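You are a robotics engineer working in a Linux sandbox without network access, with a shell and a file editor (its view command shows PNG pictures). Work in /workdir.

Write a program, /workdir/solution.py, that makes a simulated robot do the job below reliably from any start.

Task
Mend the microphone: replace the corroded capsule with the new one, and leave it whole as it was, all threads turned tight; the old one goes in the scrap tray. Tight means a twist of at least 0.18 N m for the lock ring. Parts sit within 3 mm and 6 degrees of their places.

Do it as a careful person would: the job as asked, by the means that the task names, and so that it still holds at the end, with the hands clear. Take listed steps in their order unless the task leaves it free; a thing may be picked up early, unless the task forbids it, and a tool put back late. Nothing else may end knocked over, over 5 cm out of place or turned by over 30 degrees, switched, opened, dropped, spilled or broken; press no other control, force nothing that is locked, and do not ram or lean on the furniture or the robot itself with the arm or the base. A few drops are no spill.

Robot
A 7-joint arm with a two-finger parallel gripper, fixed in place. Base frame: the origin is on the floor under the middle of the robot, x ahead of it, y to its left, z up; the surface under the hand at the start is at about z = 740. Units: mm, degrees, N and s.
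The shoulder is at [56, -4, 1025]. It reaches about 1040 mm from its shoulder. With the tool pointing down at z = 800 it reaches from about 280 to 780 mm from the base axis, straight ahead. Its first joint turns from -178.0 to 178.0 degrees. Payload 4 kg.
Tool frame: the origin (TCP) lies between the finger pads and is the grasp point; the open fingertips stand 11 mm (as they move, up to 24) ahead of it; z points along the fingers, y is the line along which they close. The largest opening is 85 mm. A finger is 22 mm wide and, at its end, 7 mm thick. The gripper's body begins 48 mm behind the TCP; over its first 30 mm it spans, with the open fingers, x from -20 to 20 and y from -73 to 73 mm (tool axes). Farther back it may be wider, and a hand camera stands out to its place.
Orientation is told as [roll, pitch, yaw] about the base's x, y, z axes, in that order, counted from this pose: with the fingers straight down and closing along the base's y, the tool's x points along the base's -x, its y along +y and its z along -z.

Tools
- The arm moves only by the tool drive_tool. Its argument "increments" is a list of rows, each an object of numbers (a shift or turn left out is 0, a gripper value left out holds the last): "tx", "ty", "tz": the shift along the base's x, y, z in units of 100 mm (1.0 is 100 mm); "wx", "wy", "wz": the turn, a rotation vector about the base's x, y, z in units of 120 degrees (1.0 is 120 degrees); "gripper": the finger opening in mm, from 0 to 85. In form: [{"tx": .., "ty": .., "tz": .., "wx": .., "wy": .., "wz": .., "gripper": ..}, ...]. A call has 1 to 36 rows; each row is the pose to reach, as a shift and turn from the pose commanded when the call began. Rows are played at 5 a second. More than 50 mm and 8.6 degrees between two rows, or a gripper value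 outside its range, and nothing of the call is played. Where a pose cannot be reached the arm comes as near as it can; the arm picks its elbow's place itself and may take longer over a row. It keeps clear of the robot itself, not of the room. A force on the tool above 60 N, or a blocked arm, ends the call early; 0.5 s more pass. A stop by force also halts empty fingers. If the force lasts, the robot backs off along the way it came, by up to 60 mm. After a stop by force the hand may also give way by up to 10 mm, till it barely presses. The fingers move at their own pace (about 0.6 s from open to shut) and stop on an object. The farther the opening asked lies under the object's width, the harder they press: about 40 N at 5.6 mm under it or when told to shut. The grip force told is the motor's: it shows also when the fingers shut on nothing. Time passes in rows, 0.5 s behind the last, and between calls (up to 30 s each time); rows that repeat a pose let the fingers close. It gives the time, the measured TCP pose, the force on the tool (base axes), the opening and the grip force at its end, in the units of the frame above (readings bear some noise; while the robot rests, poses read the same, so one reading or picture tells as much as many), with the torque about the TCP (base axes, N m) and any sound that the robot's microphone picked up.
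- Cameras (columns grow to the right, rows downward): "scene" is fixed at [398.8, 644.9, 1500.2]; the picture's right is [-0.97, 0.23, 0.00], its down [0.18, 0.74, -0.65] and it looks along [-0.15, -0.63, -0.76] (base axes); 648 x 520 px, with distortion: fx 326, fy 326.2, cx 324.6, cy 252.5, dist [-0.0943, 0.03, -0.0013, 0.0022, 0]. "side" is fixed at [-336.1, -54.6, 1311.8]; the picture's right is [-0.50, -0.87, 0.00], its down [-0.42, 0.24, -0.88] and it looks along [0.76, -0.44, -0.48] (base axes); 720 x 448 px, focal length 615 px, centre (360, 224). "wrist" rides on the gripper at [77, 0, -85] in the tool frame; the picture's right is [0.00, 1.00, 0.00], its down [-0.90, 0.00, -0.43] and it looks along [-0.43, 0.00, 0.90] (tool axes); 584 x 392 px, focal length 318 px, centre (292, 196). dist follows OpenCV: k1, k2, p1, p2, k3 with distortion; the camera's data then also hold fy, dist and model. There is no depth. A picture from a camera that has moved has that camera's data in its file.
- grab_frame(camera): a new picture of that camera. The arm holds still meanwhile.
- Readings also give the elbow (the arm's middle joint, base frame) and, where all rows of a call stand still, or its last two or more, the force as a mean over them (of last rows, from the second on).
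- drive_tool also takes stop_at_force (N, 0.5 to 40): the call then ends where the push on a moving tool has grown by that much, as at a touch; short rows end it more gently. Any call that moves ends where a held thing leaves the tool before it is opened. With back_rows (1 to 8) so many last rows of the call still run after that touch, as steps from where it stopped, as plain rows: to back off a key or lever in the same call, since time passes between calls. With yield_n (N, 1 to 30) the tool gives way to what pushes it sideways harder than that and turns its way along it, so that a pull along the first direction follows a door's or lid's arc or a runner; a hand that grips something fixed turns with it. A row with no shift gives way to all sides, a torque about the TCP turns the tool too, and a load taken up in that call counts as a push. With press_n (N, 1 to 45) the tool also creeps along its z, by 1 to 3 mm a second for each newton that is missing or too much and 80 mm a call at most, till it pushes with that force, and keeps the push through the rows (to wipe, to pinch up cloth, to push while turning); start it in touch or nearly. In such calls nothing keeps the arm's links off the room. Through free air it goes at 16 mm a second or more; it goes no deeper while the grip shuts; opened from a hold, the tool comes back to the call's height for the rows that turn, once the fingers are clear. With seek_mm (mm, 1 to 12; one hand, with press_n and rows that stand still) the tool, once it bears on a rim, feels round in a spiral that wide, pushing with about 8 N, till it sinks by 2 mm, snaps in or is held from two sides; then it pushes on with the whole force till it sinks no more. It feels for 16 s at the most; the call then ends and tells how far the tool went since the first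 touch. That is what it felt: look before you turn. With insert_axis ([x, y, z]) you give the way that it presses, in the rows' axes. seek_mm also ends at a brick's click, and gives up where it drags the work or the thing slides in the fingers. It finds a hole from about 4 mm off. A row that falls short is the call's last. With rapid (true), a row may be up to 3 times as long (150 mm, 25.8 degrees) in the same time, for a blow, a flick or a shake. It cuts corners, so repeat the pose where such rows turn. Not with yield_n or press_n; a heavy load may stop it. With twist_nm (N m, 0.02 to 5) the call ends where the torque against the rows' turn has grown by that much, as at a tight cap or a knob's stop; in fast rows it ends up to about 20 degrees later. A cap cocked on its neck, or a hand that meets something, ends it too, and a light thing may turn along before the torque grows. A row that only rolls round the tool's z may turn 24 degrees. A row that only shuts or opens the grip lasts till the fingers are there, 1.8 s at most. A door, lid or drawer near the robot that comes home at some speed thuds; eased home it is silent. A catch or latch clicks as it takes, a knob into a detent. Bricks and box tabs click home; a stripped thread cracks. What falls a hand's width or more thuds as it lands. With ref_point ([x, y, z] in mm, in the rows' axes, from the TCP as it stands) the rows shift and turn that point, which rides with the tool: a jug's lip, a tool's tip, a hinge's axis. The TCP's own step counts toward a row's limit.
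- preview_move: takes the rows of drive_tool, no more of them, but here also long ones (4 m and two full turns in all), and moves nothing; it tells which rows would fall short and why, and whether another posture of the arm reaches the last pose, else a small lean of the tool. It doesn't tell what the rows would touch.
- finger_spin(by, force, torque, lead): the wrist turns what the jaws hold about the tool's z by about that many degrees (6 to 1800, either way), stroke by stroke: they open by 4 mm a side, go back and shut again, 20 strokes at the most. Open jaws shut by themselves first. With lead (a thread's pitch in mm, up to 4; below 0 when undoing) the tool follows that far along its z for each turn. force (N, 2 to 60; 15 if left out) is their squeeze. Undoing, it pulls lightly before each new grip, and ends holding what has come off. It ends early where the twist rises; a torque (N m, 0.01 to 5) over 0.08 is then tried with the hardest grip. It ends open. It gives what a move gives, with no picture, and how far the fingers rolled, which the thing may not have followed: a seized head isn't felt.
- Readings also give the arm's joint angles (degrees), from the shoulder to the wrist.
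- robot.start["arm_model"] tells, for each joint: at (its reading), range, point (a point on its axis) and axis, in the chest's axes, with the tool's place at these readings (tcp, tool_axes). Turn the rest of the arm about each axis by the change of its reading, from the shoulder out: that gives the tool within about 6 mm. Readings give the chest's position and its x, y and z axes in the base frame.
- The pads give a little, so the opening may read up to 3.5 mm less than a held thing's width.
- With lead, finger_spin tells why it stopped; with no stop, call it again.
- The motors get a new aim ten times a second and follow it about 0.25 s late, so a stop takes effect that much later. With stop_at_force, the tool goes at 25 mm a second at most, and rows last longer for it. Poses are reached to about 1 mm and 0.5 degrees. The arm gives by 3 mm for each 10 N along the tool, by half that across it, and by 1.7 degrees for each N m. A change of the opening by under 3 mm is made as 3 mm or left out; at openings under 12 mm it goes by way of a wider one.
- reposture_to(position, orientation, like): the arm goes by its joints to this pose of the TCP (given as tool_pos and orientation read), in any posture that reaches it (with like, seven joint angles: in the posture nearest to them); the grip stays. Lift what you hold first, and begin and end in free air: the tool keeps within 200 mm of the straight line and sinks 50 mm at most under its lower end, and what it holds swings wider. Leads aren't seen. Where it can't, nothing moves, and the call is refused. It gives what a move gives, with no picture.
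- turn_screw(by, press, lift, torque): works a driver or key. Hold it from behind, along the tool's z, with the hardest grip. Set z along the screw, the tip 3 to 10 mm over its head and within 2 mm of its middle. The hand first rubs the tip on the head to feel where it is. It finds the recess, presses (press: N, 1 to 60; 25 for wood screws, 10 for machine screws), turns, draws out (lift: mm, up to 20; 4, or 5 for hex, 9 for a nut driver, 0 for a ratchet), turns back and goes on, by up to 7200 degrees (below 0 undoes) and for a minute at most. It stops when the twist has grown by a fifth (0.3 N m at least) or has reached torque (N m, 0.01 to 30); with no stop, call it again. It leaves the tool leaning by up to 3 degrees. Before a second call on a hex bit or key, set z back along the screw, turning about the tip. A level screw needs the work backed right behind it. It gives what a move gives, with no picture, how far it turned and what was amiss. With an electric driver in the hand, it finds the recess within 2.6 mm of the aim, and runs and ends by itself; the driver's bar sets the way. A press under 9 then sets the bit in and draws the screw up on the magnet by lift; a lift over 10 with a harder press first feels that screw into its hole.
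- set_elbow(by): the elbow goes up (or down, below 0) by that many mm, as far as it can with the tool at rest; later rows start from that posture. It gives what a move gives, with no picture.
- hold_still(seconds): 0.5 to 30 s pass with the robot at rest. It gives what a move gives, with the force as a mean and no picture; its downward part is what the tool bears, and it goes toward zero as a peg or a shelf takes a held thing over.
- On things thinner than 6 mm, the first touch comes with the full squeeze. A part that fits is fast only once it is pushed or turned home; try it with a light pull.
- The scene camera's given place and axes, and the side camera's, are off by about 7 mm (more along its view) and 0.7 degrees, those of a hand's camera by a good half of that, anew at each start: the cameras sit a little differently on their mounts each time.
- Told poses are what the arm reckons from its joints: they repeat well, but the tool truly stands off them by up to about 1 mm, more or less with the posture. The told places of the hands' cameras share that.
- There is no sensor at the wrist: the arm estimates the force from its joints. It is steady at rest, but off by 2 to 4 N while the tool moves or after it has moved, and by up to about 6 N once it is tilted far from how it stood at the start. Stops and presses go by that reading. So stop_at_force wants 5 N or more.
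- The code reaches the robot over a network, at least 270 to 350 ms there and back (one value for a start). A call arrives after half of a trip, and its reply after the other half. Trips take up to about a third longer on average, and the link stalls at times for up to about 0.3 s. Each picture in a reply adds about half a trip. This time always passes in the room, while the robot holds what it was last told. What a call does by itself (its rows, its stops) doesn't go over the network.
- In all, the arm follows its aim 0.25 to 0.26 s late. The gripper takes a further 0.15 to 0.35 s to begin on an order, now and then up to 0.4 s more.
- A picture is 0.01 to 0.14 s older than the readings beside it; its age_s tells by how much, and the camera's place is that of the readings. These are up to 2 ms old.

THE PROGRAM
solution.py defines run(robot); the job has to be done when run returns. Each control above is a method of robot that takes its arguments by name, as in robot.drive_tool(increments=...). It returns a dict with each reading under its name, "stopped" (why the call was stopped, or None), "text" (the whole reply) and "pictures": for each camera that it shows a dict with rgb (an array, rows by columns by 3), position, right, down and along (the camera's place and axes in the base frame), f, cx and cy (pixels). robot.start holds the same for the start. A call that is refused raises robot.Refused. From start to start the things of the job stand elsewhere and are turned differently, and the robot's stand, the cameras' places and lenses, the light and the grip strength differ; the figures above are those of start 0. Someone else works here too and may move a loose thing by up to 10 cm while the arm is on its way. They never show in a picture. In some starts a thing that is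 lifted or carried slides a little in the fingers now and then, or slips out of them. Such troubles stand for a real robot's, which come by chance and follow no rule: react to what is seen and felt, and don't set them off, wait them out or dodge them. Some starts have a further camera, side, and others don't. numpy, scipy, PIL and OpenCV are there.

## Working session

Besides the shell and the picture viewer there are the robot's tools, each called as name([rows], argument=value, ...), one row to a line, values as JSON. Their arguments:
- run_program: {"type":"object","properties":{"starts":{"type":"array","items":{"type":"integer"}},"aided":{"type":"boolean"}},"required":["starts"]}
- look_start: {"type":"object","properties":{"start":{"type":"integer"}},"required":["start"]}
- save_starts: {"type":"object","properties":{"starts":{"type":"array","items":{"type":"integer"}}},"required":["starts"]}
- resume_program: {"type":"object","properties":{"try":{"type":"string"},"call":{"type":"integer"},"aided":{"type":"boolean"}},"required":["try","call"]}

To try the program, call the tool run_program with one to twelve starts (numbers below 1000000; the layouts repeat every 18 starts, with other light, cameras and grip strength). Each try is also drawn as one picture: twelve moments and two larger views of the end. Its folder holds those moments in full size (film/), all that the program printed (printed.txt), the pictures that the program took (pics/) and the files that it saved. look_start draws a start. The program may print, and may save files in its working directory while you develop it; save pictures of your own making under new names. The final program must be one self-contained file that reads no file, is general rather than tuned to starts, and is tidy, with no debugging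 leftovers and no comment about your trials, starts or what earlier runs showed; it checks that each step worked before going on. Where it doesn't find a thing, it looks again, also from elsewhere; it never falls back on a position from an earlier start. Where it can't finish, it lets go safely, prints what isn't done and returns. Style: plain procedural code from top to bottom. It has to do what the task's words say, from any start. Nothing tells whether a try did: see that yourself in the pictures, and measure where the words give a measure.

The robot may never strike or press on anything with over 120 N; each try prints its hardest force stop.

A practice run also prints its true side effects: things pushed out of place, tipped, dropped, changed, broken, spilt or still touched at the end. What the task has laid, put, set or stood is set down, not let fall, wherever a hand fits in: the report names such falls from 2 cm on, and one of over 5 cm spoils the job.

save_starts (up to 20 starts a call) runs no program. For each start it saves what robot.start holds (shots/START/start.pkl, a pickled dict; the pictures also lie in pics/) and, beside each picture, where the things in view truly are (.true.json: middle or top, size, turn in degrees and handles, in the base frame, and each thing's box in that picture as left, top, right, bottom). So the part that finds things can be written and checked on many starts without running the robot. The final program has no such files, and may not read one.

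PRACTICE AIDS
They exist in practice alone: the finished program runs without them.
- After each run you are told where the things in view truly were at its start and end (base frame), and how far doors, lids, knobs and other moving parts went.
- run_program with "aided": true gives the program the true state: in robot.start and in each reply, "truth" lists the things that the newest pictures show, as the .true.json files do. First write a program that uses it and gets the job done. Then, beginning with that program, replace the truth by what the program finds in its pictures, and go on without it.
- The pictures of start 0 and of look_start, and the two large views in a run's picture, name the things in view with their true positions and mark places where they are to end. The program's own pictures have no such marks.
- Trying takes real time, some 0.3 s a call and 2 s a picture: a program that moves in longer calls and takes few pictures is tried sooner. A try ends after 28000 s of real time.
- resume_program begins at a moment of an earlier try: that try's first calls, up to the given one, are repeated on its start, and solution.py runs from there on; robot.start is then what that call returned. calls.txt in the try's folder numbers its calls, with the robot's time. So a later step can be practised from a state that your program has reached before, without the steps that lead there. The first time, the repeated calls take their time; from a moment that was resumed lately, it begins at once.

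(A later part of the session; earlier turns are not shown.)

```bash
cd /workdir && cat src/c_find.py src/d_move.py
```

```text
# ---------------------------------------------------------------- finding things

def tint(colours):
    """Log colour as warmth, redness and brightness."""
    r, g, b = np.moveaxis(np.log(np.asarray(colours, np.float32) + 6), -1, 0)
    return np.stack([r - b, r - g, g], -1)


def centre_map(point):
    ticks = (np.arange(CELLS) - CELLS / 2) * CELL
    state['grid'] = np.stack(np.broadcast_arrays(ticks[:, None], ticks[None], 0.0), -1) + at_height(point, TABLE)


def cell_of(points):
    cells = np.round((points[..., :2] - state['grid'][0, 0, :2]) / CELL).astype(int)
    return tuple(np.moveaxis(np.clip(cells, 0, CELLS - 1), -1, 0))


def around(pose, radius):
    return np.linalg.norm(state['grid'] - at_height(pose[0], TABLE), axis=-1) < radius


def laid_flat(view, image, height):
    """An image that belongs to the view, thrown onto the map at a height; and where that is in sight."""
    pixels = project(view, state['grid'] + height * UP)
    return sample(image, pixels), sample(view['hidden'], pixels) == 0


def roughness(view):
    logs = np.log(view['image'].mean(2) + 10)
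    fine = np.minimum(abs(logs - cv2.GaussianBlur(logs, (0, 0), 2)), 0.05)
    return np.clip((cv2.GaussianBlur(fine, (0, 0), 3) / 0.025) ** 2, 0.6, 1)


def patches(views, name, within=True):
    """The spots on the map that look most like a round patch of a thing's colour, and of mesh for the basket."""
    _, colours, radius, inner, height = THINGS[name]
    total, count = np.zeros((2, CELLS, CELLS), np.float32)
    for view in views:
        spread = [0.25, 0.13, 0.7 if name == 'basket' else 0.5]
        unlike = (((tint(view['image'])[:, :, None] - tint(colours)) / spread) ** 2).sum(-1)
        likeness = np.exp(-0.5 * unlike.min(-1))
        flat, seen = laid_flat(view, np.float32(likeness * (roughness(view) if name == 'basket' else 1)), height)
        total += flat * seen
        count += seen
    ticks = np.arange(-(3 * radius // CELL), 3 * radius // CELL + 1) * CELL
    apart = np.hypot(ticks[:, None], ticks) - inner
    core, halo = (np.exp(-0.5 * (apart / (share * (radius - inner))) ** 2) for share in (0.55, 1.1))
    score = cv2.filter2D(total / (count + 0.3), -1, np.float32(core / core.sum() - halo / halo.sum()))
    score *= within & state['vacant'] & (score == ndimage.maximum_filter(score, int(radius / CELL)))
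    best = np.argsort(-score, axis=None)[:8]
    return list(state['grid'].reshape(-1, 3)[best[score.flat[best] > 0.2 * score.max()]])


def is_at(spot, name, radius=20):
    return bool(places.get(name) and np.hypot(*(spot - places[name][0])[:2]) < radius)


def taken_by_another(views, name, spot):
    """Whether a different part is seen to be there; what lies in the tray is not the new capsule."""
    others = [other for other in RESTS if other != name and is_at(spot, other, 25)]
    seen = any(agreement(views, model_of(other), places[other], 2.5) > 0.45 for other in others)
    return name in RESTS and seen or name == 'new capsule' and is_at(spot, 'tray', 50)


def leaning(poses, tilt, lift):
    return [(point + lift * UP, turn_by(tilt * toward(azimuth)) @ rotation)
            for point, rotation in poses for azimuth in range(0, 360, 45)]


def ways_to_rest(name, spot):
    """Groups of poses in which a thing may rest at a spot; a dropped part has more of them."""
    if name not in RESTS:
        return [[upright(spot, yaw) for yaw in range(0, 1 if name == 'microphone' else 180, 10)]]
    yaws = range(0, 360, 12)
    lying = [resting(name, LIES, spot, yaw) for yaw in yaws]
    if 'capsule' not in name:
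        ends = [resting(name, rest, spot, 0) for rest in (STANDS, ON_ITS_HEAD)]
        return [ends[:1], ends[1:], lying, leaning(ends, 16, 7)] if name in fallen else [ends[:1]]
    standing = [resting(name, STANDS, spot, yaw) for yaw in yaws[:15]]
    if is_at(spot, 'microphone'):
        on_pins = [raised(pose, 77) for pose in standing]
        return [[raised(pose, 86) for pose in lying], on_pins, leaning(on_pins, 24, -3)]
    on_rim = [(at_height(spot, TABLE + 16.1), rot('zxz', (90, 79, yaw))) for yaw in yaws]
    return [lying] + [on_rim] * (name in fallen) + [standing] * is_at(spot, 'holder')


def which_side_up(views, spot):
    """The pose of a flat ring. The upright outline also fits an upturned ring, so it has to win clearly."""
    up, down = (fit(views, RING, resting('ring', rest, spot, 0), SLIDING) for rest in (STANDS, ON_ITS_HEAD))
    return up[0] if up[1] > down[1] + 0.14 else down[0]


def search(views, name, spots):
    """The pose in which a thing rests near one of the spots, or None."""
    model, best, quality = model_of(name), None, 0.48
    if 'capsule' in name:
        spots = spots + [places[seat][0] for seat in ['holder'] + ['microphone'] * (not fitted) if places[seat]]
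    for poses in [group for spot in spots for group in ways_to_rest(name, spot)]:
        guesses = [best_shift(views, model, pose, 7.5 if 'capsule' in name else 25) for pose in poses]
        for _, pose in sorted(guesses, key=lambda guess: -guess[0])[:3]:
            for slack, doubt in [(slack_of(name, pose), 0)] + [(ASKEW, 0.08)] * (name in fallen):
                pose, found = fit(views, model, pose, slack, (6, 4, 2.5))
                if found - doubt > quality and not taken_by_another(views, name, pose[0]):
                    best, quality = pose, found - doubt
    return which_side_up(views, best[0]) if name == 'ring' and best and settled(name, best) else best


def find_mat(views):
    """The pose of the blue mat under the microphone, with its x pointing away from the robot."""
    warmth = np.full((CELLS, CELLS), np.inf, np.float32)
    for view in views:
        flat, seen = laid_flat(view, cv2.GaussianBlur(tint(view['image'])[..., 0], (0, 0), 1.5), 0)
        warmth[seen] = np.minimum(warmth, flat)[seen]
    middle = state['grid'][CELLS // 2, CELLS // 2]
    apart = np.linalg.norm(state['grid'] - middle, axis=-1)
    usual = np.percentile(warmth[abs(apart - 100) < 25], 25)
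    blue = np.where(warmth < np.inf, np.clip((usual + 0.1 - warmth) / 0.05, -1, 1), 0).astype(np.float32)
    choices = []
    for yaw in outward(middle) + np.arange(-60, 61, 4):
        outside = (abs(placed(state['grid'], inverse(upright(middle, yaw)))[..., :2]) - MAT_HALVES).max(-1)
        pattern = np.float32(-np.sign(outside) * (outside < 30))
        score = cv2.filter2D(blue, -1, pattern, borderType=cv2.BORDER_CONSTANT)
        score[apart > 260] = 0
        choices.append((score.max(), upright(state['grid'].reshape(-1, 3)[score.argmax()], yaw)))
    return fit(views, MAT, max(choices, key=lambda choice: choice[0])[1], TURNING, (10, 6, 4, 2.5))[0]


def off_mat(points):
    """How far points lie outside the mat; below zero on it."""
    return (abs(placed(points, inverse(state['mat']))[..., :2]) - MAT_HALVES).max(-1)


def bare_ground(view):
    """The pixels that show bare mat or bench: smooth areas that reach the mat or its sides, and shadows."""
    logs = cv2.GaussianBlur(np.log(view['image'] + 10), (0, 0), 1.0)
    slope = np.hypot(*(np.linalg.norm(cv2.Sobel(logs, -1, *d) / 8, axis=2) for d in ((1, 0), (0, 1))))
    deep, wide = MAT_HALVES
    mat_and_sides = box((-deep, deep - 10), (-wide - 20, wide + 20), (0,))
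    seeds = silhouette(view, [mat_and_sides], state['mat'], 0) > view['hidden']
    limit = 2.2 * np.median(slope[seeds]) + 0.012 if seeds.any() else 0
    labels, count = ndimage.label(cv2.erode(np.uint8((slope < limit) & (view['hidden'] == 0)), np.ones((3, 3))))
    tints, ground, bench = tint(cv2.GaussianBlur(view['image'], (0, 0), 1.2)), np.zeros(count + 1, bool), []
    for label in np.flatnonzero(np.bincount(labels[seeds], minlength=1)[1:] > 120) + 1:
        usual = np.median(tints[labels == label], 0)
        ground[label] = -0.4 < usual[0] < 0.42 and usual[2] > np.median(tints[seeds, 2]) - 0.45
        bench += [usual] * int(ground[label])
    mask = cv2.dilate(np.uint8(ground[labels]), disc(4))
    if bench:
        shaded = (abs(tints - max(bench, key=lambda usual: usual[0]) + [0, 0, 0.6]) < [0.045, 0.04, 0.6]).all(-1)
        mask |= cv2.dilate(cv2.erode(np.uint8(shaded), disc(2)), disc(3))
    return cv2.morphologyEx(mask, cv2.MORPH_CLOSE, disc(3))


def map_clutter(views):
    """How high unknown things may stand: all space is taken but that through which ground was seen.

    Only broad things beside the mat are taken to be tall, and cards lean back behind it.
    """
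    masks = []
    for view in views:
        mask = bare_ground(view)
        for name, pose in places.items():
            if pose:
                mask |= silhouette(view, solids_of(name), pose, 6)
        masks.append(mask.astype(np.float32))
    heights = np.zeros((CELLS, CELLS))
    for height in range(6, 80, 8):
        free = np.zeros((CELLS, CELLS), bool)
        for view, mask in zip(views, masks):
            flat, seen = laid_flat(view, mask, height)
            free |= seen & (flat > 0.5)
        heights[~ndimage.binary_closing(free, border_value=1)] = height + 8 if height < 78 else np.inf
    deep, wide = MAT_HALVES
    back, side, _ = np.moveaxis(placed(state['grid'], inverse(state['mat'])), -1, 0)
    slope = 1.5 * (back - deep)
    broad = cv2.dilate(cv2.erode(np.uint8(heights > 70), disc(14)), disc(20))
    beside = np.maximum(slope, np.where(broad, 84, 60)) * (back > -deep)
    highest = np.where(off_mat(state['grid']) < 5, 18, beside)
    card = np.maximum(slope, 0) * (abs(side) < wide + 15)
    state['clutter'] = np.where(card > 0, card, np.minimum(heights, highest))


def free_room(but, with_clutter=True):
    """For each height, in steps of 5, the distance from each cell to what stands there; below zero inside it."""
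    heights = state['clutter'] * with_clutter
    others = [name for name, pose in places.items() if pose and name not in but]
    for points in [placed(solid, places[name]) for name in others for solid in solids_of(name)]:
        mask = np.zeros((CELLS, CELLS), np.uint8)
        cv2.fillConvexPoly(mask, cv2.convexHull(np.stack(cell_of(points)[::-1], -1).astype(np.int32)), 1)
        heights = np.maximum(heights, mask * (points[:, 2].max() - TABLE + 2))
    layers = [np.uint8(heights > level) for level in range(0, 330, 5)]
    return CELL * np.array([cv2.distanceTransform(1 - taken, cv2.DIST_L2, 5).clip(0, 99)
                            - cv2.distanceTransform(taken, cv2.DIST_L2, 5).clip(0, 99) for taken in layers])


def clearance(room, points, pose):
    world = placed(points, pose)
    levels = np.clip((world[:, 2] - TABLE) // 5, 0, len(room) - 1).astype(int)
    return room[(levels,) + cell_of(world)].min()


# ---------------------------------------------------------------- moving

def tool_pose():
    reading = state['reading']
    return np.array(reading['tool_pos'], float), rot('xyz', reading['orientation']) @ hand(180)


def measure_arm(start):
    joints = np.array(start['arm_model']['point'], float)
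    state['shoulder'] = at_height(joints[0], joints[1, 2]) @ np.array(start['chest axes']) + start['chest position']
    state['links'] = [np.linalg.norm(a - b) for a, b in
                      ((joints[1], joints[3]), (joints[3], joints[5]), (joints[5], start['arm_model']['tcp']))]


def outward(point):
    """The azimuth in which the arm points to get there."""
    return heading(point - state['shoulder'])


def wrist_of(tool):
    return tool[0] - state['links'][2] * tool[1][:, 2] - state['shoulder']


def swing_and_azimuth(rotation):
    """Split a tool's rotation into a lean and the camera's azimuth without that lean."""
    axis = np.cross(-UP, rotation[:, 2])
    swing = axis * np.degrees(np.arccos(np.clip(-rotation[2, 2], -1, 1))) / (np.linalg.norm(axis) + 1e-12)
    return swing, heading(turn_by(-swing) @ rotation[:, 0])


def twist_of(tool):
    """How far the camera is turned from pointing away from the robot."""
    return wrap(swing_and_azimuth(tool[1])[1] - outward(tool[0]))


def comfortable(tool):
    """Whether the arm, elbow up, takes this pose well inside the ranges of its joints."""
    upper, lower, _ = state['links']
    wrist = wrist_of(tool)
    span = np.linalg.norm(wrist)
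    if not 280 < span < upper + lower - 20 or np.hypot(*wrist[:2]) < 220:
        return False
    slope = np.arcsin(wrist[2] / span) - np.arccos((span ** 2 + lower ** 2 - upper ** 2) / (2 * span * lower))
    forearm = np.cos(slope) * toward(heading(wrist)) + np.sin(slope) * UP
    hinge = np.cross(tool[1][:, 2], forearm)
    bend = np.degrees(np.arccos(forearm @ tool[1][:, 2]))
    last_joint = np.degrees(np.arctan2(-hinge @ tool[1][:, 0], hinge @ tool[1][:, 1]))
    twist = twist_of(tool)
    return 12 < bend < 108 and max(abs(last_joint), abs(twist)) < 163 and abs(last_joint - twist) < 100


def eased(tool):
    """The pose with the fingers swung outward as far as the arm needs to reach it."""
    point, rotation = tool
    for _ in range(100):
        if np.linalg.norm(wrist_of((point, rotation))) < sum(state['links'][:2]) - 16:
            break
        rotation = turn_by(0.5 * toward(outward(point) - 90)) @ rotation
    return point, rotation


def note(reading, aim=None):
    """Keep a reading, and with it the commanded pose as the mean of what the last readings tell of it."""
    state['reading'] = reading
    state['snapped'] |= 'snap' in reading['text']
    now = tool_pose()
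    if aim is None or distance(aim, now) > 2.5:
        state['aim'], state['calls'] = now, 1
    else:
        state['calls'] += 1
        share = 1 / min(state['calls'], 8)
        state['aim'] = aim[0] + share * (now[0] - aim[0]), turn_by(share * turn_of(now[1] @ aim[1].T)) @ aim[1]
    return reading


def gripping():
    return state['reading']['finger_gap'] > state['narrowest'] and state['reading']['finger_force'] > 0.7


def drive(poses, gap=None, origin=None, **options):
    """Play poses as rows, each a step from the commanded pose."""
    point, rotation = origin or state['aim']
    rows = []
    for to, turned in poses:
        steps = np.r_[(to - point) / 100, turn_of(turned @ rotation.T) / 120]
        rows.append(dict(zip(('tx', 'ty', 'tz', 'wx', 'wy', 'wz'), steps.tolist())))
        if gap is not None:
            rows[-1]['gripper'] = float(gap)
    reading = state['robot'].drive_tool(increments=rows, **options)
    note(reading, None if reading['stopped'] or 'press_n' in options else poses[-1])
    if state['held'] and ('left the tool' in (reading['stopped'] or '') or not gripping()):
        note(state['robot'].hold_still(seconds=1), state['aim'])
        if not gripping():
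            raise Slipped
    return reading


def move(goal, step=30.0, turn_step=7.0, **options):
    """A short, straight move."""
    point, rotation = state['aim']
    shift, turn = goal[0] - point, turn_of(goal[1] @ rotation.T)
    count = int(np.clip(np.ceil(max(np.linalg.norm(shift) / step, np.linalg.norm(turn) / turn_step)), 1, 36))
    return drive([(point + share * shift, turn_by(share * turn) @ rotation)
                  for share in np.arange(1, count + 1) / count], **options)


def rise(by, **options):
    return move(raised(state['aim'], by), **options)


def roll(by, **options):
    return move((state['aim'][0], rot('z', by) @ state['aim'][1]), **options)


def set_gap(gap):
    return drive([state['aim']] * 3, gap)


def travel(goal, gap=None):
    """Go up, across with the hand upright and the wrist turning within its range, and down to the goal."""
    start = state['aim']
    swing, last_swing = swing_and_azimuth(start[1])[0], swing_and_azimuth(goal[1])[0]
    joint = state['reading']['joint angles'][6]
    first = np.r_[start[0], swing, joint + wrap(twist_of(start) - joint)]
    last = np.r_[goal[0], last_swing, twist_of(goal)]
    stops = [first, last]
    if np.linalg.norm(last[:2] - first[:2]) > 20 or np.linalg.norm(last[3:] - first[3:]) > 15:
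        above, over = (np.r_[stop[:2], max(stop[2], CRUISE), stop[3:]] for stop in stops)
        wide_turn = np.linalg.norm(last_swing - swing) > 30 or abs(last[6] - first[6]) > 60
        level = np.r_[1, 1, 1, 0, 0, 0, 1] if wide_turn else 1
        stops = [first, above, above * level, over * level, over, last]
    poses, (stride, turn) = [start], (22, 5) if state['held'] else (40, 8)
    for stop, following in zip(stops, stops[1:]):
        way = np.linspace(stop, following, int(np.linalg.norm((following - stop) * ([0.2] * 3 + [1] * 4))) + 2)
        way = [eased((at[:3], turn_by(at[3:6]) @ hand(outward(at[:3]) + at[6]))) for at in way]
        for here, ahead in zip(way, way[1:]):
            if distance(ahead, poses[-1]) > stride or np.linalg.norm(turn_of(ahead[1] @ poses[-1][1].T)) > turn:
                poses.append(here)
        poses.append(way[-1])
    for done in range(0, len(poses) - 1, 20):
        stopped = drive(poses[done + 1:done + 21], gap, poses[done])['stopped']
        if stopped and 'left the tool' in stopped:
            return travel(goal, gap)
        if stopped:
            raise RuntimeError('the arm was stopped on its way: ' + stopped)


def straighten_arm():
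    """If the elbow has wandered sideways, bring it back high above the bench, before a joint runs out of range."""
    point, robot = state['aim'][0], state['robot']
    astray = wrap(state['reading']['joint angles'][0] - heading(wrist_of(state['aim'])))
    high = point[2] > LOOKOUT - 10
    if state['held'] or abs(astray) < (30 if high else 60):
        return
    if not high:
        travel((at_height(point, LOOKOUT), hand(outward(point))))
    reading, plain = state['reading'], np.r_[heading(wrist_of(state['aim'])), 20, 0, 90, 0, 70, twist_of(state['aim'])]
    try:
        note(robot.reposture_to(position=reading['tool_pos'], orientation=reading['orientation'], like=plain.tolist()))
    except robot.Refused as trouble:
        print(f'the arm keeps its posture: {trouble}')


def descend(goal, beyond=0.0):
    """Feel down to the goal, and slowly beyond it, passing brief jolts; tell how far above it the tool ends."""
    touched = np.inf
    for _ in range(6):
        slow = beyond and state['aim'][0][2] - goal[0][2] < 9
        to, step = (-beyond, 2) if slow else (6 if beyond else 0, 30)
        stopped = move(raised(goal, to), step, stop_at_force=7)['stopped']
        above = tool_pose()[0][2] - goal[0][2]
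        if stopped and (above < 2 or touched - above < 1) or not stopped and (slow or not beyond):
            break
        touched = above if stopped else touched
    return above
```

```bash
cd /workdir && sed -n 1,340p src/e_job.py
```

```text
# ---------------------------------------------------------------- keeping track of the bench

def look_from(point, azimuth, lean=0.0):
    straighten_arm()
    travel((point, hand(azimuth, lean)))
    return look()


def overview(pose, spread=1.0):
    """High pictures of the bench around a pose whose x points away from the robot."""
    spots = [(-90, -210 * spread, 0), (40, 0, 0), (-110, 150 * spread, 0)]
    if (state['aim'][0] - pose[0]) @ pose[1][:, 1] > 0:
        spots.reverse()
    return [look_from(at_height(placed(np.array(spot), pose), LOOKOUT), heading(pose[1][:, 0]), 25) for spot in spots]


def find_microphone():
    """Look along the bench for the microphone, and learn from it how the camera sits on the hand."""
    first, model, lens_slack = outward(state['aim'][0]), model_of('microphone'), (4, 4, 4, 0.5, 0.5, 0.5)
    for turn in (0, 30, -30, 60, -60, 95, -95, 130, -130):
        state['lens'] = np.zeros(6)
        azimuth = np.clip(first + turn, -160, 160)
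        view = look_from(at_height(state['shoulder'] + 430 * toward(azimuth), TABLE + 400), azimuth, 25)
        centre_map(view['position'])
        pose = search([view], 'microphone', patches([view], 'microphone'))
        if not pose:
            continue
        azimuth = outward(pose[0])
        views = overview(upright(pose[0], azimuth))
        pose, quality = fit(views, model, pose, SLIDING, (12, 7, 4, 2.5), lens_slack)
        if quality < 0.55:
            continue
        state['lens'] = np.zeros(6)
        near = [look_from(pose[0] + height * UP + aside * toward(azimuth + twist + 90), azimuth + twist, lean)
                for twist, height, aside, lean in ((0, 220, 0, 25), (45, 280, 70, 0), (135, 205, 0, 0),
                                                   (-45, 205, 0, 0), (-135, 280, -70, 0))]
        pose, quality = fit(near, model, pose, SLIDING, (14, 8, 4, 2.5), lens_slack)
        if quality > 0.7:
            places['microphone'] = pose
            centre_map(pose[0])
            state['mat'] = find_mat(views)
            centre_map(state['mat'][0])
            return
    raise RuntimeError('the microphone was not found')


def survey(spread=1.0, within=True):
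    """Find every thing anew and map what stands around."""
    views = state['views'] = overview(state['mat'], spread)
    within &= off_mat(state['grid']) < 160 * max(spread, 1)
    for name, pose in places.items():
        if not pose or fit(views, model_of(name), pose, slack_of(name, pose), (4, 2.5))[1] < 0.5:
            places[name] = search(views, name, patches(views, name, within)) or pose
    map_clutter(views)


def refit(views, name):
    """Bring a thing's pose up to date; tell whether it is still about where it was."""
    pose, model, least = places[name], model_of(name), 0.5
    if name == 'microphone':
        pose, quality = fit(views, STAND, pose, SLIDING)
        least = 0 if quality > 0.6 else least
        if 'basket' not in fitted:
            pose = max((upright(pose[0], yaw) for yaw in range(0, 180, 6)),
                       key=lambda pose: agreement(views, model[2:], pose, 2))
    elif name in fallen:
        pose = search(views, name, [pose[0]]) or pose
    pose, quality = fit(views, model, pose, slack_of(name, pose), (9, 5, 2.5, 2.5))
    if quality < least or np.hypot(*(pose[0] - places[name][0])[:2]) > 10:
        return False
    places[name] = pose
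    return True


def look_at(name, both_sides):
    """One or two pictures from straight above a thing's last place."""
    spot = places[name][0]
    top = np.vstack(solids_of(name))[:, 2].max()
    height = TABLE + top + 42 if name == 'microphone' and not state['held'] else CRUISE
    side = 90 if state['reading']['joint angles'][6] > 0 else -90
    twists = (side, -side) if both_sides else (0,)
    return [look_from(at_height(spot, height), outward(spot) + twist) for twist in twists]


def locate(name, both_sides=False):
    """Measure a thing's pose from just above it, and give the pictures.

    If it is not where it was, search near by. In the rounds that have a spread, search the whole bench
    from viewpoints that far apart, leaving out earlier finds that a close look did not confirm.
    """
    unseen, surveyed = np.ones((CELLS, CELLS), bool), False
    for spread in (0, 0, 0, 1.0, 0, 1.7, 0, 0.3, 0, 1.0, 0, 0):
        if places[name]:
            views = look_at(name, both_sides or name in fallen)
            if refit(views, name):
                return views
            fallen.update({name} & set(RESTS))
            found = search(views, name, patches(views, name, unseen & around(places[name], 150)))
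            if not found and surveyed:
                unseen &= ~around(places[name], 40)
            places[name] = found or (None if both_sides else places[name])
        if spread and not places[name]:
            survey(spread, unseen.copy())
            surveyed = True
        both_sides = True
    raise RuntimeError(f'the {name} was not found')


def spots_on_mat(margin, spacing):
    spots = state['grid'][::spacing, ::spacing].reshape(-1, 3)
    return spots[off_mat(spots) < -margin]


def workable(tool):
    return comfortable(tool) and comfortable(raised(tool, 50))


def best_of(choices, lack):
    """The choice with the highest score, which comes first in it; the next best each time the way was blocked."""
    if not choices:
        raise RuntimeError(lack)
    return sorted(choices, key=lambda choice: -choice[0])[state['blocked'] % len(choices)]


# ---------------------------------------------------------------- holding things

def close_on(name, pose, tool, width):
    """Go down around a thing and grip it; on a miss, open and go back up."""
    opening = state['reading']['finger_gap']
    move(raised(tool, state['aim'][0][2] - tool[0][2]))
    if descend(tool) > 2.5:
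        state['blocked'] += 1
    else:
        state['narrowest'] = (SQUEEZE[name] if name == 'foam' else width) - 4.5
        if set_gap(SQUEEZE[name])['finger_gap'] < width + 4.5 and gripping():
            point, rotation = compose(inverse(state['aim']), pose)
            point[1] = (pose[0] - tool[0]) @ tool[1][:, 1]
            state.update(held=name, hold=(point, rotation), blocked=0)
            return True
        set_gap(opening)
    rise(50)
    return False


def pick_up(name, tool, opening, width):
    """Take a thing off the bench, after a last look from just above it."""
    was = places[name]
    travel(raised(tool, 45), opening)
    pose, quality = fit([look()], model_of(name), was, slack_of(name, was)[:6] + (0, 0, 0))
    tool = compose(pose, compose(inverse(was), tool))
    if quality < 0.4 or distance(pose, was) > 5 or not close_on(name, pose, tool, width):
        return False
    del places[name]
    return True


def holding_at(pose):
    """The tool's pose that gives the held thing this pose."""
    return compose(pose, inverse(state['hold']))


def measure_hold():
    """See how the held thing sits between the fingers, in which it may have slid."""
    view, hold = look(), state['hold']
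    point, rotation = view['tool']
    view.update(hidden=view['fingers'], position=(view['position'] - point) @ rotation, axes=rotation.T @ view['axes'])
    fits = [fit([view], model_of(state['held']), (hold[0] + shift, hold[1]), IN_THE_FINGERS, (5, 2.5))
            for shift in box((-5, 0, 5), (0,), (-7, -3.5, 0, 3.5, 7))]
    pose, quality = max(fits, key=lambda found: found[1] - distance(found[0], hold) / 150)
    if quality > 0.4 and distance(pose, hold) < 12:
        state['hold'] = pose


def let_go(opening):
    state['held'] = None
    set_gap(opening)
    rise(50)


def free_spot(name, rest):
    """The pose in which the held part is best put down: with room for the hand, also to turn it up later."""
    room, points, choices = free_room([name]), hand_points(opening_for(name)), []
    target = places['holder' if name == 'new capsule' else 'microphone']
    for spot in spots_on_mat(35, 8):
        space = clearance(room, lathe((40 if rest == LIES else 30, 2)), upright(spot))
        inward = placed(spot, inverse(state['mat']))[0] + MAT_HALVES[0]
        poses = [resting(name, rest, spot, yaw) for yaw in range(0, 360, 10) if space > 3]
        later = [rest == STANDS or workable(slanted_grasp(name, pose)) for pose in poses]
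        for k, pose in enumerate(poses):
            if later[k - 1] and later[k] and later[(k + 1) % 36] and workable(holding_at(pose)):
                tools = [holding_at(pose)] + ([] if rest == STANDS else [slanted_grasp(name, pose)])
                margin = min([35, space + 5] + [clearance(room, points, tool) + 5 for tool in tools])
                cost = distance(pose, target) / 25 + abs(twist_of(tools[0])) / 60 - min(inward, 140) / 20
                choices.append((margin - cost, pose))
    return best_of(choices, f'there is no room for the {name}')[1]


def set_down(pose):
    """Lower the held part until it rests in this pose, and let go."""
    name, gap = state['held'], state['reading']['finger_gap']
    travel(raised(holding_at(pose), 30))
    descend(holding_at(pose), 10)
    places[name] = pose
    let_go(max(opening_for(name), gap + 10))


# ---------------------------------------------------------------- turning parts the right way up

def opening_for(name):
    return ACROSS[name] + (13 if 'capsule' in name else 22)


def grip_point(name, rest, lean):
    """Where in the tool's frame to hold a part's middle so that the fingertips stay just off the bench."""
    height = RESTS[name][rest][1]
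    aside = -6.5 * lean / 55 if height < 15 else 0
    depth = (height - 2.5 - (11 - abs(aside)) * np.sin(np.radians(abs(lean)))) / np.cos(np.radians(lean))
    return np.array([aside, 0, max(fingertip(ACROSS[name]) - depth, 0)])


def slanted_grasp(name, pose):
    """The tool's pose from which a quarter turn about the closing line brings a part nearer to standing."""
    rest, rests = rest_of(pose), RESTS[name]
    points = grip_point(name, rest, 55), grip_point(name, rest - 1, 55 - rests[rest][0] + rests[rest - 1][0])
    rotation = hand(heading(pose[1][:, 0]) + 90, 55)
    return pose[0] - rotation @ max(points, key=lambda point: point[2]), rotation


def steep_grasp(name):
    """The roomiest way to take a lying part from above: its score, the tool's pose, the opening and the width."""
    room, solid_room, choices = free_room([name]), free_room([name], False), []
    middle, ahead = places[name][0], heading(-places[name][1][:, 2])
    across = [(0, shift, ACROSS[name]) for shift in box((0, -12, 12) if name != 'ring' else (0,), (0,), (0, 10))]
    for turn, shift, width in STEEP_GRIPS if 'capsule' in name else across:
        ways = []
        for spare, side, lean in box((13, 7), (0, 180), range(-30, 31, 10)):
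            points, rotation = hand_points(width + spare), hand(ahead + turn + side, lean)
            tool = middle + rot('z', ahead) @ shift - rotation @ grip_point(name, LIES, lean), rotation
            if workable(tool):
                tips = points[:, 2] > 0
                margin = min(clearance(room, points[tips], tool) + 6, clearance(room, points[~tips], tool), 16)
                margin += 4 * min(clearance(solid_room, points, tool) - 3, 0)
                cost = abs(lean) / 10 + abs(turn) / 10 + np.linalg.norm(shift) / 8 - spare / 6
                ways.append((margin - cost, tool, width + spare, width))
        choices += sorted(ways, key=lambda way: way[0])[-1:]
    return best_of(choices, f'the {name} lies out of reach')


def tip_over(name):
    """Push a capsule that rests on its rim over onto a face, with the fingers shut."""
    (middle, rotation), room, points, choices = places[name], free_room([name]), hand_points(0), []
    for side, turn, lean in box((-1, 1), (0, 180), range(-30, 31, 10)):
        way, turned = side * rotation[:, 1], hand(heading(rotation[:, 2]) + turn, lean)
        tool = middle + 8 * UP - 20 * way - fingertip(0) * turned[:, 2], turned
        if workable(tool):
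            fall = clearance(room, lathe((16, 0)), upright(at_height(middle + 22 * way, TABLE)))
            cost = abs(lean) / 5 + abs(twist_of(tool)) / 60
            choices.append((min(clearance(room, points, tool), fall + 10, 20) - cost, tool, way))
    _, tool, way = best_of(choices, f'the {name} lies out of reach')
    travel(raised(tool, 45), 0)
    if descend(tool) < 2.5:
        move((tool[0] + 24 * way, tool[1]), 4, stop_at_force=10)
    rise(50)
    set_gap(85)


def take_lying(name):
    """Pick a lying part up from above, or make that possible; tell whether it is held."""
    if on_its_rim(places[name]):
        tip_over(name)
        return False
    score, *grasp = steep_grasp(name)
    near = [(distance(pose, places[name]), other) for other, pose in places.items()
            if other in ('foam', 'ring', 'basket') and rest_of(pose) == STANDS]
    if score > 0 or not near or min(near)[0] > 110:
        return pick_up(name, *grasp)
    if stand_up(min(near)[1]) and take_standing(min(near)[1]):
        put_aside()
    return False


def standing_grasps(name, pose, room):
    """The ways to take a standing part from above, a capsule by its faces, each after its score."""
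    keyed, choices = 'capsule' in name, []
    points = hand_points(WIDTH[name] + 20)
    for azimuth in heading(pose[1][:, 0]) + np.r_[0, 180] if keyed else outward(pose[0]) + np.arange(-150, 151, 30):
        for lean in (0, -7, 7, -14, 14) + (() if keyed else (-21, 21)):
            tool = pose[0] - GRIP[name] * hand(azimuth, lean)[:, 2], hand(azimuth, lean)
            if workable(tool):
                cost = abs(lean) / 2 + abs(twist_of(tool)) / 90 + 20 * abs(tool[1][:, 1] @ pose[1][:, 2])
                choices.append((min(clearance(room, points, tool), 15) - cost, tool))
    return choices


def take_standing(name):
    tool = best_of(standing_grasps(name, places[name], free_room([name])), f'the {name} is out of reach')[1]
    return pick_up(name, tool, WIDTH[name] + 20, WIDTH[name])


def put_in_holder():
    """Stand the held capsule in the holder, turned so that the hand has most room; else lay it down."""
    name, choices = state['held'], []
    room, points = free_room([name]), hand_points(50)
    for yaw in range(0, 360, 10):
        pose = resting(name, STANDS, places['holder'][0], yaw)
        if workable(holding_at(pose)):
            later = max([score for score, _ in standing_grasps(name, pose, room)], default=-99)
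            choices.append((min(clearance(room, points, holding_at(pose)), 25) + min(later - 8, 0), pose))
    goal = best_of([choice for choice in choices if choice[0] > -15], 'there is no room at the holder')[1]
    travel(raised(holding_at(goal), 35))
    measure_hold()
    move(raised(holding_at(goal), 25))
    if descend(holding_at(goal), 8) < 5:
        places[name] = goal
        let_go(50)
    else:
        set_down(free_spot(name, LIES))


def put_aside():
    """Put the held part down the way up in which it is held, the new capsule into its holder."""
    name = state['held']
    if name == 'new capsule':
        put_in_holder()
    else:
        set_down(free_spot(name, rest_of(compose(state['aim'], state['hold']))))


def stand_up(name):
    """Work toward a part standing the right way up, the capsule in its holder; tell whether it does."""
    close = locate(name, not places[name] or rest_of(places[name]) != STANDS)
    pose, rest = places[name], rest_of(places[name])
    if rest == STANDS and settled(name, pose):
        return True
    map_clutter(close + state['views'])
    room, points, ways = free_room([name]), hand_points(opening_for(name)), []
    if rest == LIES and not on_its_rim(pose) or settled(name, pose):
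        poses = [(pose[0], rot('z', yaw) @ pose[1]) for yaw in range(0, 1 if rest == LIES else 360, 10)]
```

```bash
cd /workdir && sed -n 341,650p src/e_job.py
```

```text
        ways = [(min(clearance(room, points, slanted_grasp(name, pose)), 30), pose)
                for pose in poses if workable(slanted_grasp(name, pose))]
    if state['blocked'] or max([space for space, _ in ways], default=0) < 7:
        if rest == LIES and take_lying(name):
            set_down(free_spot(name, LIES))
        elif rest != LIES and take_standing(name):
            put_aside()
        return False
    places[name] = max(ways, key=lambda way: way[0])[1]
    if name == 'new capsule':
        locate('holder')
    if pick_up(name, slanted_grasp(name, places[name]), opening_for(name), ACROSS[name]):
        if name == 'new capsule':
            put_in_holder()
        else:
            set_down(free_spot(name, rest - 1))
    return False


# ---------------------------------------------------------------- the parts of the microphone

def seat_of(name):
    point, rotation = raised(places['microphone'], SEAT[name])
    return point, rotation if 'capsule' in name else np.eye(3)


def least_twisted(tools):
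    return min(tools, key=lambda tool: (not workable(tool), abs(twist_of(tool))))


def grip_fitted(name, above=0):
    """Grip a part that is on the microphone; tell whether that worked."""
    locate('microphone')
    pose = raised(seat_of(name), above)
    azimuths = heading(pose[1][:, 0]) + np.r_[0, 180] if 'capsule' in name else [outward(pose[0])]
    tool = least_twisted([(pose[0] + GRIP[name] * UP, hand(azimuth)) for azimuth in azimuths])
    travel((at_height(tool[0], state['aim'][0][2]), tool[1]), min(WIDTH[name] + 24, 85))
    return close_on(name, pose, tool, WIDTH[name])


def lift_off(name):
    """Draw the held part straight up until it is clear of the microphone; let go of it if it sticks."""
    if 'capsule' in name:
        rise(25, step=2)
    clear = raised(state['aim'], ENTRY[name] + 20)
    for _ in range(3):
        if not move(clear, stop_at_force=10)['stopped']:
            fitted.remove(name)
            return True
    let_go(opening_for(name))
    return False


def unscrew():
    """Loosen the ring while pressing the microphone onto the mat, then spin it off.

    A ring that only rests on its thread is first turned in a little, or it would drag the microphone round.
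    """
    if state['tight']:
        rise(-7)
        roll(60)
        rise(7)
    elif not state['turned']:
        roll(-60)
    state.update(tight=False, turned=0)
    for _ in range(4):
        if 'come off' in (note(state['robot'].finger_spin(by=-1800, force=30, lead=-1))['stopped'] or ''):
            set_gap(0)
            return
    raise RuntimeError('the ring does not come off its thread')


def screw_tight():
    """Spin the ring down its thread, then tighten it while pressing the microphone onto the mat."""
    for _ in range(4):
        reading = note(state['robot'].finger_spin(by=900, force=20, lead=1, torque=0.25))
        state['turned'] += reading['fingers rolled']
        if reading['stopped']:
            set_gap(0)
            rise(-6)
            state['tight'] = 'torque' in (roll(-36, turn_step=1.5, twist_nm=0.35)['stopped'] or '')
            rise(3)
            if state['tight']:
                return


def seated(name):
    """Look from two sides whether a part sits in its place; the ring must be tight at the end of its thread."""
    if name == 'ring' and not (state['tight'] and state['turned'] > THREAD):
        return False
    views, seat = locate('microphone', True), seat_of(name)
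    pose, quality = fit(views, shown_when_fitted(name), seat, ON_THE_SEAT, (12, 7, 4, 2.5))
    return quality > 0.4 and distance(pose, seat) < 2.5


def find_lost():
    """Find out where the part went that slipped out of the fingers: back onto the microphone, or to the bench."""
    name, state['held'] = state['held'], None
    spot = upright(at_height(state['aim'][0], TABLE))
    print(f'the {name} slipped out of the fingers')
    set_gap(min(state['reading']['finger_gap'] + 15, 85))
    travel(raised(state['aim'], max(CRUISE - state['aim'][0][2], 20)))
    set_gap(85)
    fitted[:] = [part for part in fitted if part != name] + [name]
    if 'capsule' not in name and distance(spot, places['microphone']) < 100 and grip_fitted(name):
        let_go(opening_for(name))
        return
    fitted.remove(name)
    survey()
    fallen.add(name)
    places[name], state['blocked'] = resting(name, LIES, spot[0], 0), 0


def take_off(name):
    """Take a part off the microphone and stand it on the mat, the new capsule in its holder."""
    if name in fitted:
        if not grip_fitted(name):
            return False
        if name == 'ring':
            unscrew()
        if not lift_off(name):
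            return False
        put_aside()
    return name not in fallen or stand_up(name)


def in_tray():
    """Whether something dark that is not yellow lies in the tray."""
    views = locate('tray')
    flat, seen = laid_flat(views[0], tint(views[0]['image']), 14)
    inside = seen & (abs(placed(state['grid'], inverse(places['tray']))[..., :2]) < [48, 38]).all(-1)
    dark = flat[..., 2] < np.percentile(flat[inside, 2], 70) - 0.4
    return (inside & dark & (flat[..., 0] < 0.7)).sum() * CELL ** 2 > 120


def lay_in_tray(tilts, height):
    """Set the held capsule down in the tray so that it comes to lie along it."""
    gap = state['reading']['finger_gap']
    locate('tray')
    room, points, choices = free_room(['tray']), hand_points(gap + 28), []
    for side in (-90, 90):
        for tilt in tilts:
            rotation = places['tray'][1] @ rot('xz', (tilt, side))
            middle = places['tray'][0] - 22 * toward(heading(rotation[:, 2])) + 33 * rotation[:, 2]
            tool = eased(raised(holding_at((at_height(middle, TABLE + height), rotation)), 30))
            choices.append((min(clearance(room, points, raised(tool, -30)), 20) - abs(twist_of(tool)) / 20, tool))
    tool = max(choices, key=lambda choice: choice[0])[1]
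    travel(tool)
    descend(raised(tool, -30), 15)
    let_go(max(40, gap + 12))


def scrap(name):
    """Pull the old capsule and lay it in the tray; fetch it back if it is not seen in there."""
    if name in fitted:
        if not (grip_fitted(name) and lift_off(name)):
            return False
        lay_in_tray((-12, 12), 37)
    if in_tray():
        places.pop(name, None)
        return True
    places.setdefault(name)
    map_clutter(locate(name, True) + state['views'])
    if rest_of(places[name]) == STANDS:
        if take_standing(name):
            lay_in_tray((-12, 12), 37)
    elif take_lying(name):
        lay_in_tray((100,), 13)
    return False


def hover(name):
    """Carry the held part to above its seat, turned as it sat if the arm can; give the tool's pose that seats it."""
    keyed = 'capsule' in name
    for _ in range(3):
        point, rotation = seat_of(name)
        tools = [holding_at((point, rot('z', yaw) @ rotation)) for yaw in range(0, 360, 180 if keyed else 15)]
        tool = tools[0] if not keyed and workable(tools[0]) else least_twisted(tools)
        travel(raised(tool, ENTRY[name] + 28))
        pose, quality = fit([look()], STAND, places['microphone'], SLIDING)
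        if quality > 0.5 and distance(pose, places['microphone']) < 2.5:
            return tool
        locate('microphone', True)
    raise RuntimeError('the microphone does not stay where it was seen')


def press_home(tool):
    """Set the held capsule's pins on the socket and press, harder each time; tell whether it snapped in."""
    state['snapped'] = False
    descend(raised(tool, 10), 14)
    for force in (22, 33, 45):
        if not state['snapped']:
            drive([state['aim']] * 10, insert_axis=[0, 0, -1], press_n=force)
    rise(state['reading']['ft_force'][2] / 2)
    return state['snapped']


def plug_in(name):
    """Bring the new capsule from its holder to the socket and press it home."""
    if name in fitted:
        if not grip_fitted(name):
            return False
        tool = state['aim']
    else:
        locate('microphone', True)
        if not (stand_up(name) and take_standing(name)):
            return False
        tool = hover(name)
        fitted.append(name)
    if not press_home(tool):
        if lift_off(name):
            put_aside()
        return False
    let_go(40)
    return True


def put_back(name):
    """Bring a parked part back onto the microphone; the ring is then screwed tight."""
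    if name not in fitted:
        if not (stand_up(name) and take_standing(name)):
            return False
        above = descend(hover(name), 10)
        fitted.append(name)
        if above > 15:
            if lift_off(name):
                put_aside()
            return False
        let_go(opening_for(name))
    if name == 'ring':
        if not grip_fitted(name, 3):
            return False
        screw_tight()
        let_go(opening_for(name))
    return True


# ---------------------------------------------------------------- the job

def attempt(step, name):
    """Repeat a step until it tells that it is done."""
    state['blocked'] = 0
    for _ in range(12):
        try:
            if step(name):
                return
        except Slipped:
            find_lost()
    raise RuntimeError(f'the {name} could not be handled')


def mount(step, name):
    """Put a part on the microphone, anew while it does not look seated; tell whether it does in the end."""
    for tries_left in (2, 1, 0):
        attempt(step, name)
        if seated(name):
            return True
        if tries_left:
            attempt(take_off, name)
    return False


def give_up():
    """Put down what the hand holds, where it is if there is no better way, and draw back."""
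    try:
        if state['held'] and state['held'] not in fitted:
            put_aside()
    except Exception as trouble:
        print(f'cannot put it aside: {trouble}')
        state['held'] = None
        if gripping():
            descend((at_height(state['aim'][0], TABLE + 20), state['aim'][1]))
    let_go(min(state['reading']['finger_gap'] + 20, 85))


def begin(robot):
    state.update(robot=robot, lens=np.zeros(6), held=None, vacant=True, snapped=False, tight=True)
    fallen.clear()
    places.clear()
    places.update(dict.fromkeys(('microphone', 'holder', 'tray', 'new capsule')))
    fitted[:] = ['old capsule', 'basket', 'ring', 'foam']
    note(robot.start)
    measure_arm(robot.start)


def run(robot):
    begin(robot)
    to_mount = ('new capsule', 'basket', 'ring', 'foam')
    left = ['scrapping the old capsule'] + [f'seating the {name}' for name in to_mount]
    try:
        find_microphone()
        survey()
        for name in [name for name, pose in places.items() if not pose]:
            locate(name)
        attempt(stand_up, 'new capsule')
        survey()
        state['vacant'] = ~ndimage.binary_erosion(state['clutter'] > 0, disc(4))
        for name in ('foam', 'ring', 'basket'):
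            attempt(take_off, name)
        attempt(scrap, 'old capsule')
        left.remove('scrapping the old capsule')
        for name in to_mount:
            if mount(plug_in if name == 'new capsule' else put_back, name):
                left.remove(f'seating the {name}')
        rise(60)
    except Exception as trouble:
        print(f'stopping: {trouble}')
        give_up()
    print('not done: ' + ', '.join(left) if left else 'the microphone is mended')
```

```bash
cd /workdir && tail -60 runs/038_start13/log.txt | cut -c1-220; ls runs/038_start13 | head -80 | tr '\n' ' '
```

```text
    fit (v58) moved [0.3 0.1 0. ] turn [ 0.   0.  -0.2] q 0.61
        #255 drive_tool {'stop_at_force': 7} t 699.70 [384.8, -355.9, 780.8] F [-0.3, 2.5, 1.8] Mz 0.05 gap 48.00 0.10 [] stopped in row 2: the force on the tool changed by as much as was asked; the commanded pose now li
        #256 drive_tool {'stop_at_force': 7} t 701.00 [384.9, -356.3, 780.7] F [-1.9, 2.5, 1.5] Mz -0.13 gap 48.00 0.10 [] stopped in row 1: the force on the tool changed by as much as was asked; the commanded pose now l
      < descend 4.51
    < close_on False hold <[ 0.   0.  15.9] yaw -37.4 tilt 0.0> world <[ 381.9 -353.9  815.1] yaw -2.1 tilt 10.0>  gap 48.00 0.00
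  < stand_up False
< take_off False
> take_off basket #257 t702
  > stand_up basket #257 t702
    > locate basket True #257 t702
      search basket <[ 383.9 -355.8  762.2] yaw -129.7 tilt 86.7> [0.74, 0.73, 0.73, 0.73, 0.62] T [385.0, -356.0, 762.0] y56.0 t94
      fit (v59, v60) moved [ 0.3 -0.3  0. ] turn [-0.7 -0.9 -0.3] q 0.73
    < locate (v59, v60) <[ 384.2 -356.1  762.2] yaw -130.0 tilt 85.6> T [385.0, -356.0, 762.0] y56.0 t94
    < best_of (-71.75, <[ 375.5 -348.8  776.2] yaw -40.0 tilt 10.0>, 48.00, 41)
    fit (v61) moved [-0.1  0.8  0. ] turn [-0.  0.  0.] q 0.52
        #267 drive_tool {'stop_at_force': 7} t 727.10 [375.8, -348.1, 780.8] F [-1.1, 1.4, 1.4] Mz 0.10 gap 48.00 0.00 [] stopped in row 2: the force on the tool changed by as much as was asked; the commanded pose now li
        #268 drive_tool {'stop_at_force': 7} t 728.40 [375.6, -348.6, 780.9] F [-0.4, 2.4, 1.3] Mz 0.12 gap 48.00 0.10 [] stopped in row 1: the force on the tool changed by as much as was asked; the commanded pose now li
      < descend 4.71
    < close_on False hold <[ 0.   0.  15.9] yaw -37.4 tilt 0.0> world <[ 372.9 -346.4  815.7] yaw -2.0 tilt 9.9>  gap 48.00 0.00
  < stand_up False
< take_off False
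> take_off basket #269 t730
  > stand_up basket #269 t730
    > locate basket True #269 t730
      search basket <[ 384.4 -356.   762.2] yaw -130.3 tilt 85.0> [0.76, 0.75, 0.6, 0.6, 0.58] T [385.0, -356.0, 762.0] y56.0 t94
      fit (v62, v63) moved [-0.2  0.2  0. ] turn [0.4 0.5 0.3] q 0.73
    < locate (v62, v63) <[ 384.2 -355.8  762.2] yaw -130.0 tilt 85.7> T [385.0, -356.0, 762.0] y56.0 t94
    < best_of (-75.83, <[ 383.7 -355.3  766.2] yaw -40.0 tilt 10.0>, 48.00, 41)
    fit (v64) moved [-0.5  0.7  0. ] turn [0.  0.  0.7] q 0.49
        #279 drive_tool {'stop_at_force': 7} t 754.40 [383.4, -354.6, 780.7] F [0.0, 2.1, 1.7] Mz -0.04 gap 48.00 0.00 [] stopped in row 2: the force on the tool changed by as much as was asked; the commanded pose now li
        !! MOVED new capsule #280 [ 351. -400.  773.] -> T [353.0, -403.0, 773.0] y-80.0 t0 tool <[ 383.5 -355.   780.7] yaw -39.3 tilt 9.9>
        #280 drive_tool {'stop_at_force': 7} t 755.70 [383.5, -355.0, 780.7] F [0.8, 2.3, 1.4] Mz -0.21 gap 48.00 0.30 [] stopped in row 1: the force on the tool changed by as much as was asked; the commanded pose now li
      < descend 14.51
    < close_on False hold <[ 0.   0.  15.9] yaw -37.4 tilt 0.0> world <[ 385.4 -356.   815.2] yaw -1.5 tilt 10.0>  gap 48.00 0.10
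  < stand_up False
< take_off False
> take_off basket #281 t757
  > stand_up basket #281 t757
    > locate basket True #281 t757
      search basket <[ 384.4 -356.1  762.2] yaw -129.9 tilt 84.3> [0.72, 0.69, 0.68, 0.59, 0.57] T [385.0, -356.0, 762.0] y56.0 t94
      fit (v65, v66) moved [-0.5  0.4  0. ] turn [ 1.5  1.8 -0.2] q 0.73
    < locate (v65, v66) <[ 383.9 -355.7  762.2] yaw -130.1 tilt 86.6> T [385.0, -356.0, 762.0] y56.0 t94
    < best_of (-77.33, <[ 393.6 -363.9  766.2] yaw -40.1 tilt 10.0>, 48.00, 41)
    fit (v67) moved [ 0.6 -0.   0. ] turn [0.  0.  0.1] q 0.59
        #291 drive_tool {'stop_at_force': 7} t 781.50 [394.3, -363.6, 780.8] F [-0.2, 3.0, 1.0] Mz -0.11 gap 48.00 0.00 [] stopped in row 2: the force on the tool changed by as much as was asked; the commanded pose now l
        !! MOVED holder #292 [ 351. -401.  749.] -> T [353.0, -404.0, 749.0] y-133.0 t0 tool <[ 394.1 -364.1  780.7] yaw -40.0 tilt 9.8>
        #292 drive_tool {'stop_at_force': 7} t 782.80 [394.1, -364.1, 780.7] F [0.2, 1.8, 1.2] Mz 0.02 gap 48.00 0.10 [] stopped in row 1: the force on the tool changed by as much as was asked; the commanded pose now lie
      < descend 14.51
    < close_on False hold <[ 0.   0.  15.9] yaw -37.4 tilt 0.0> world <[ 391.6 -362.1  815.7] yaw -2.2 tilt 9.7>  gap 48.00 0.00
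  < stand_up False
< take_off False
Traceback (most recent call last):
  File "solution.py", line 1410, in run
    attempt(take_off, name)
    ~~~~~~~^^^^^^^^^^^^^^^^
  File "solution.py", line 1360, in attempt
    raise RuntimeError(f'the {name} could not be handled')
RuntimeError: the basket could not be handled

> give_up #293 t784
calls.txt film film.png joints.txt log.txt pics printed.txt solution.py v001.pkl v002.pkl v003.pkl v004.pkl v005.pkl v006.pkl v007.pkl v008.pkl v009.pkl v010.pkl v011.pkl v012.pkl v013.pkl v014.pkl v015.pkl v016.pkl v017.pkl v018.pkl v019.pkl v020.pkl v021.pkl v022.pkl v023.pkl v024.pkl v025.pkl v026.pkl v027.pkl v028.pkl v029.pkl v030.pkl v031.pkl v032.pkl v033.pkl v034.pkl v035.pkl v036.pkl v037.pkl v038.pkl v039.pkl v040.pkl v041.pkl v042.pkl v043.pkl v044.pkl v045.pkl v046.pkl v047.pkl v048.pkl v049.pkl v050.pkl v051.pkl v052.pkl v053.pkl v054.pkl v055.pkl v056.pkl v057.pkl v058.pkl v059.pkl v060.pkl v061.pkl v062.pkl v063.pkl v064.pkl v065.pkl v066.pkl v067.pkl 
```

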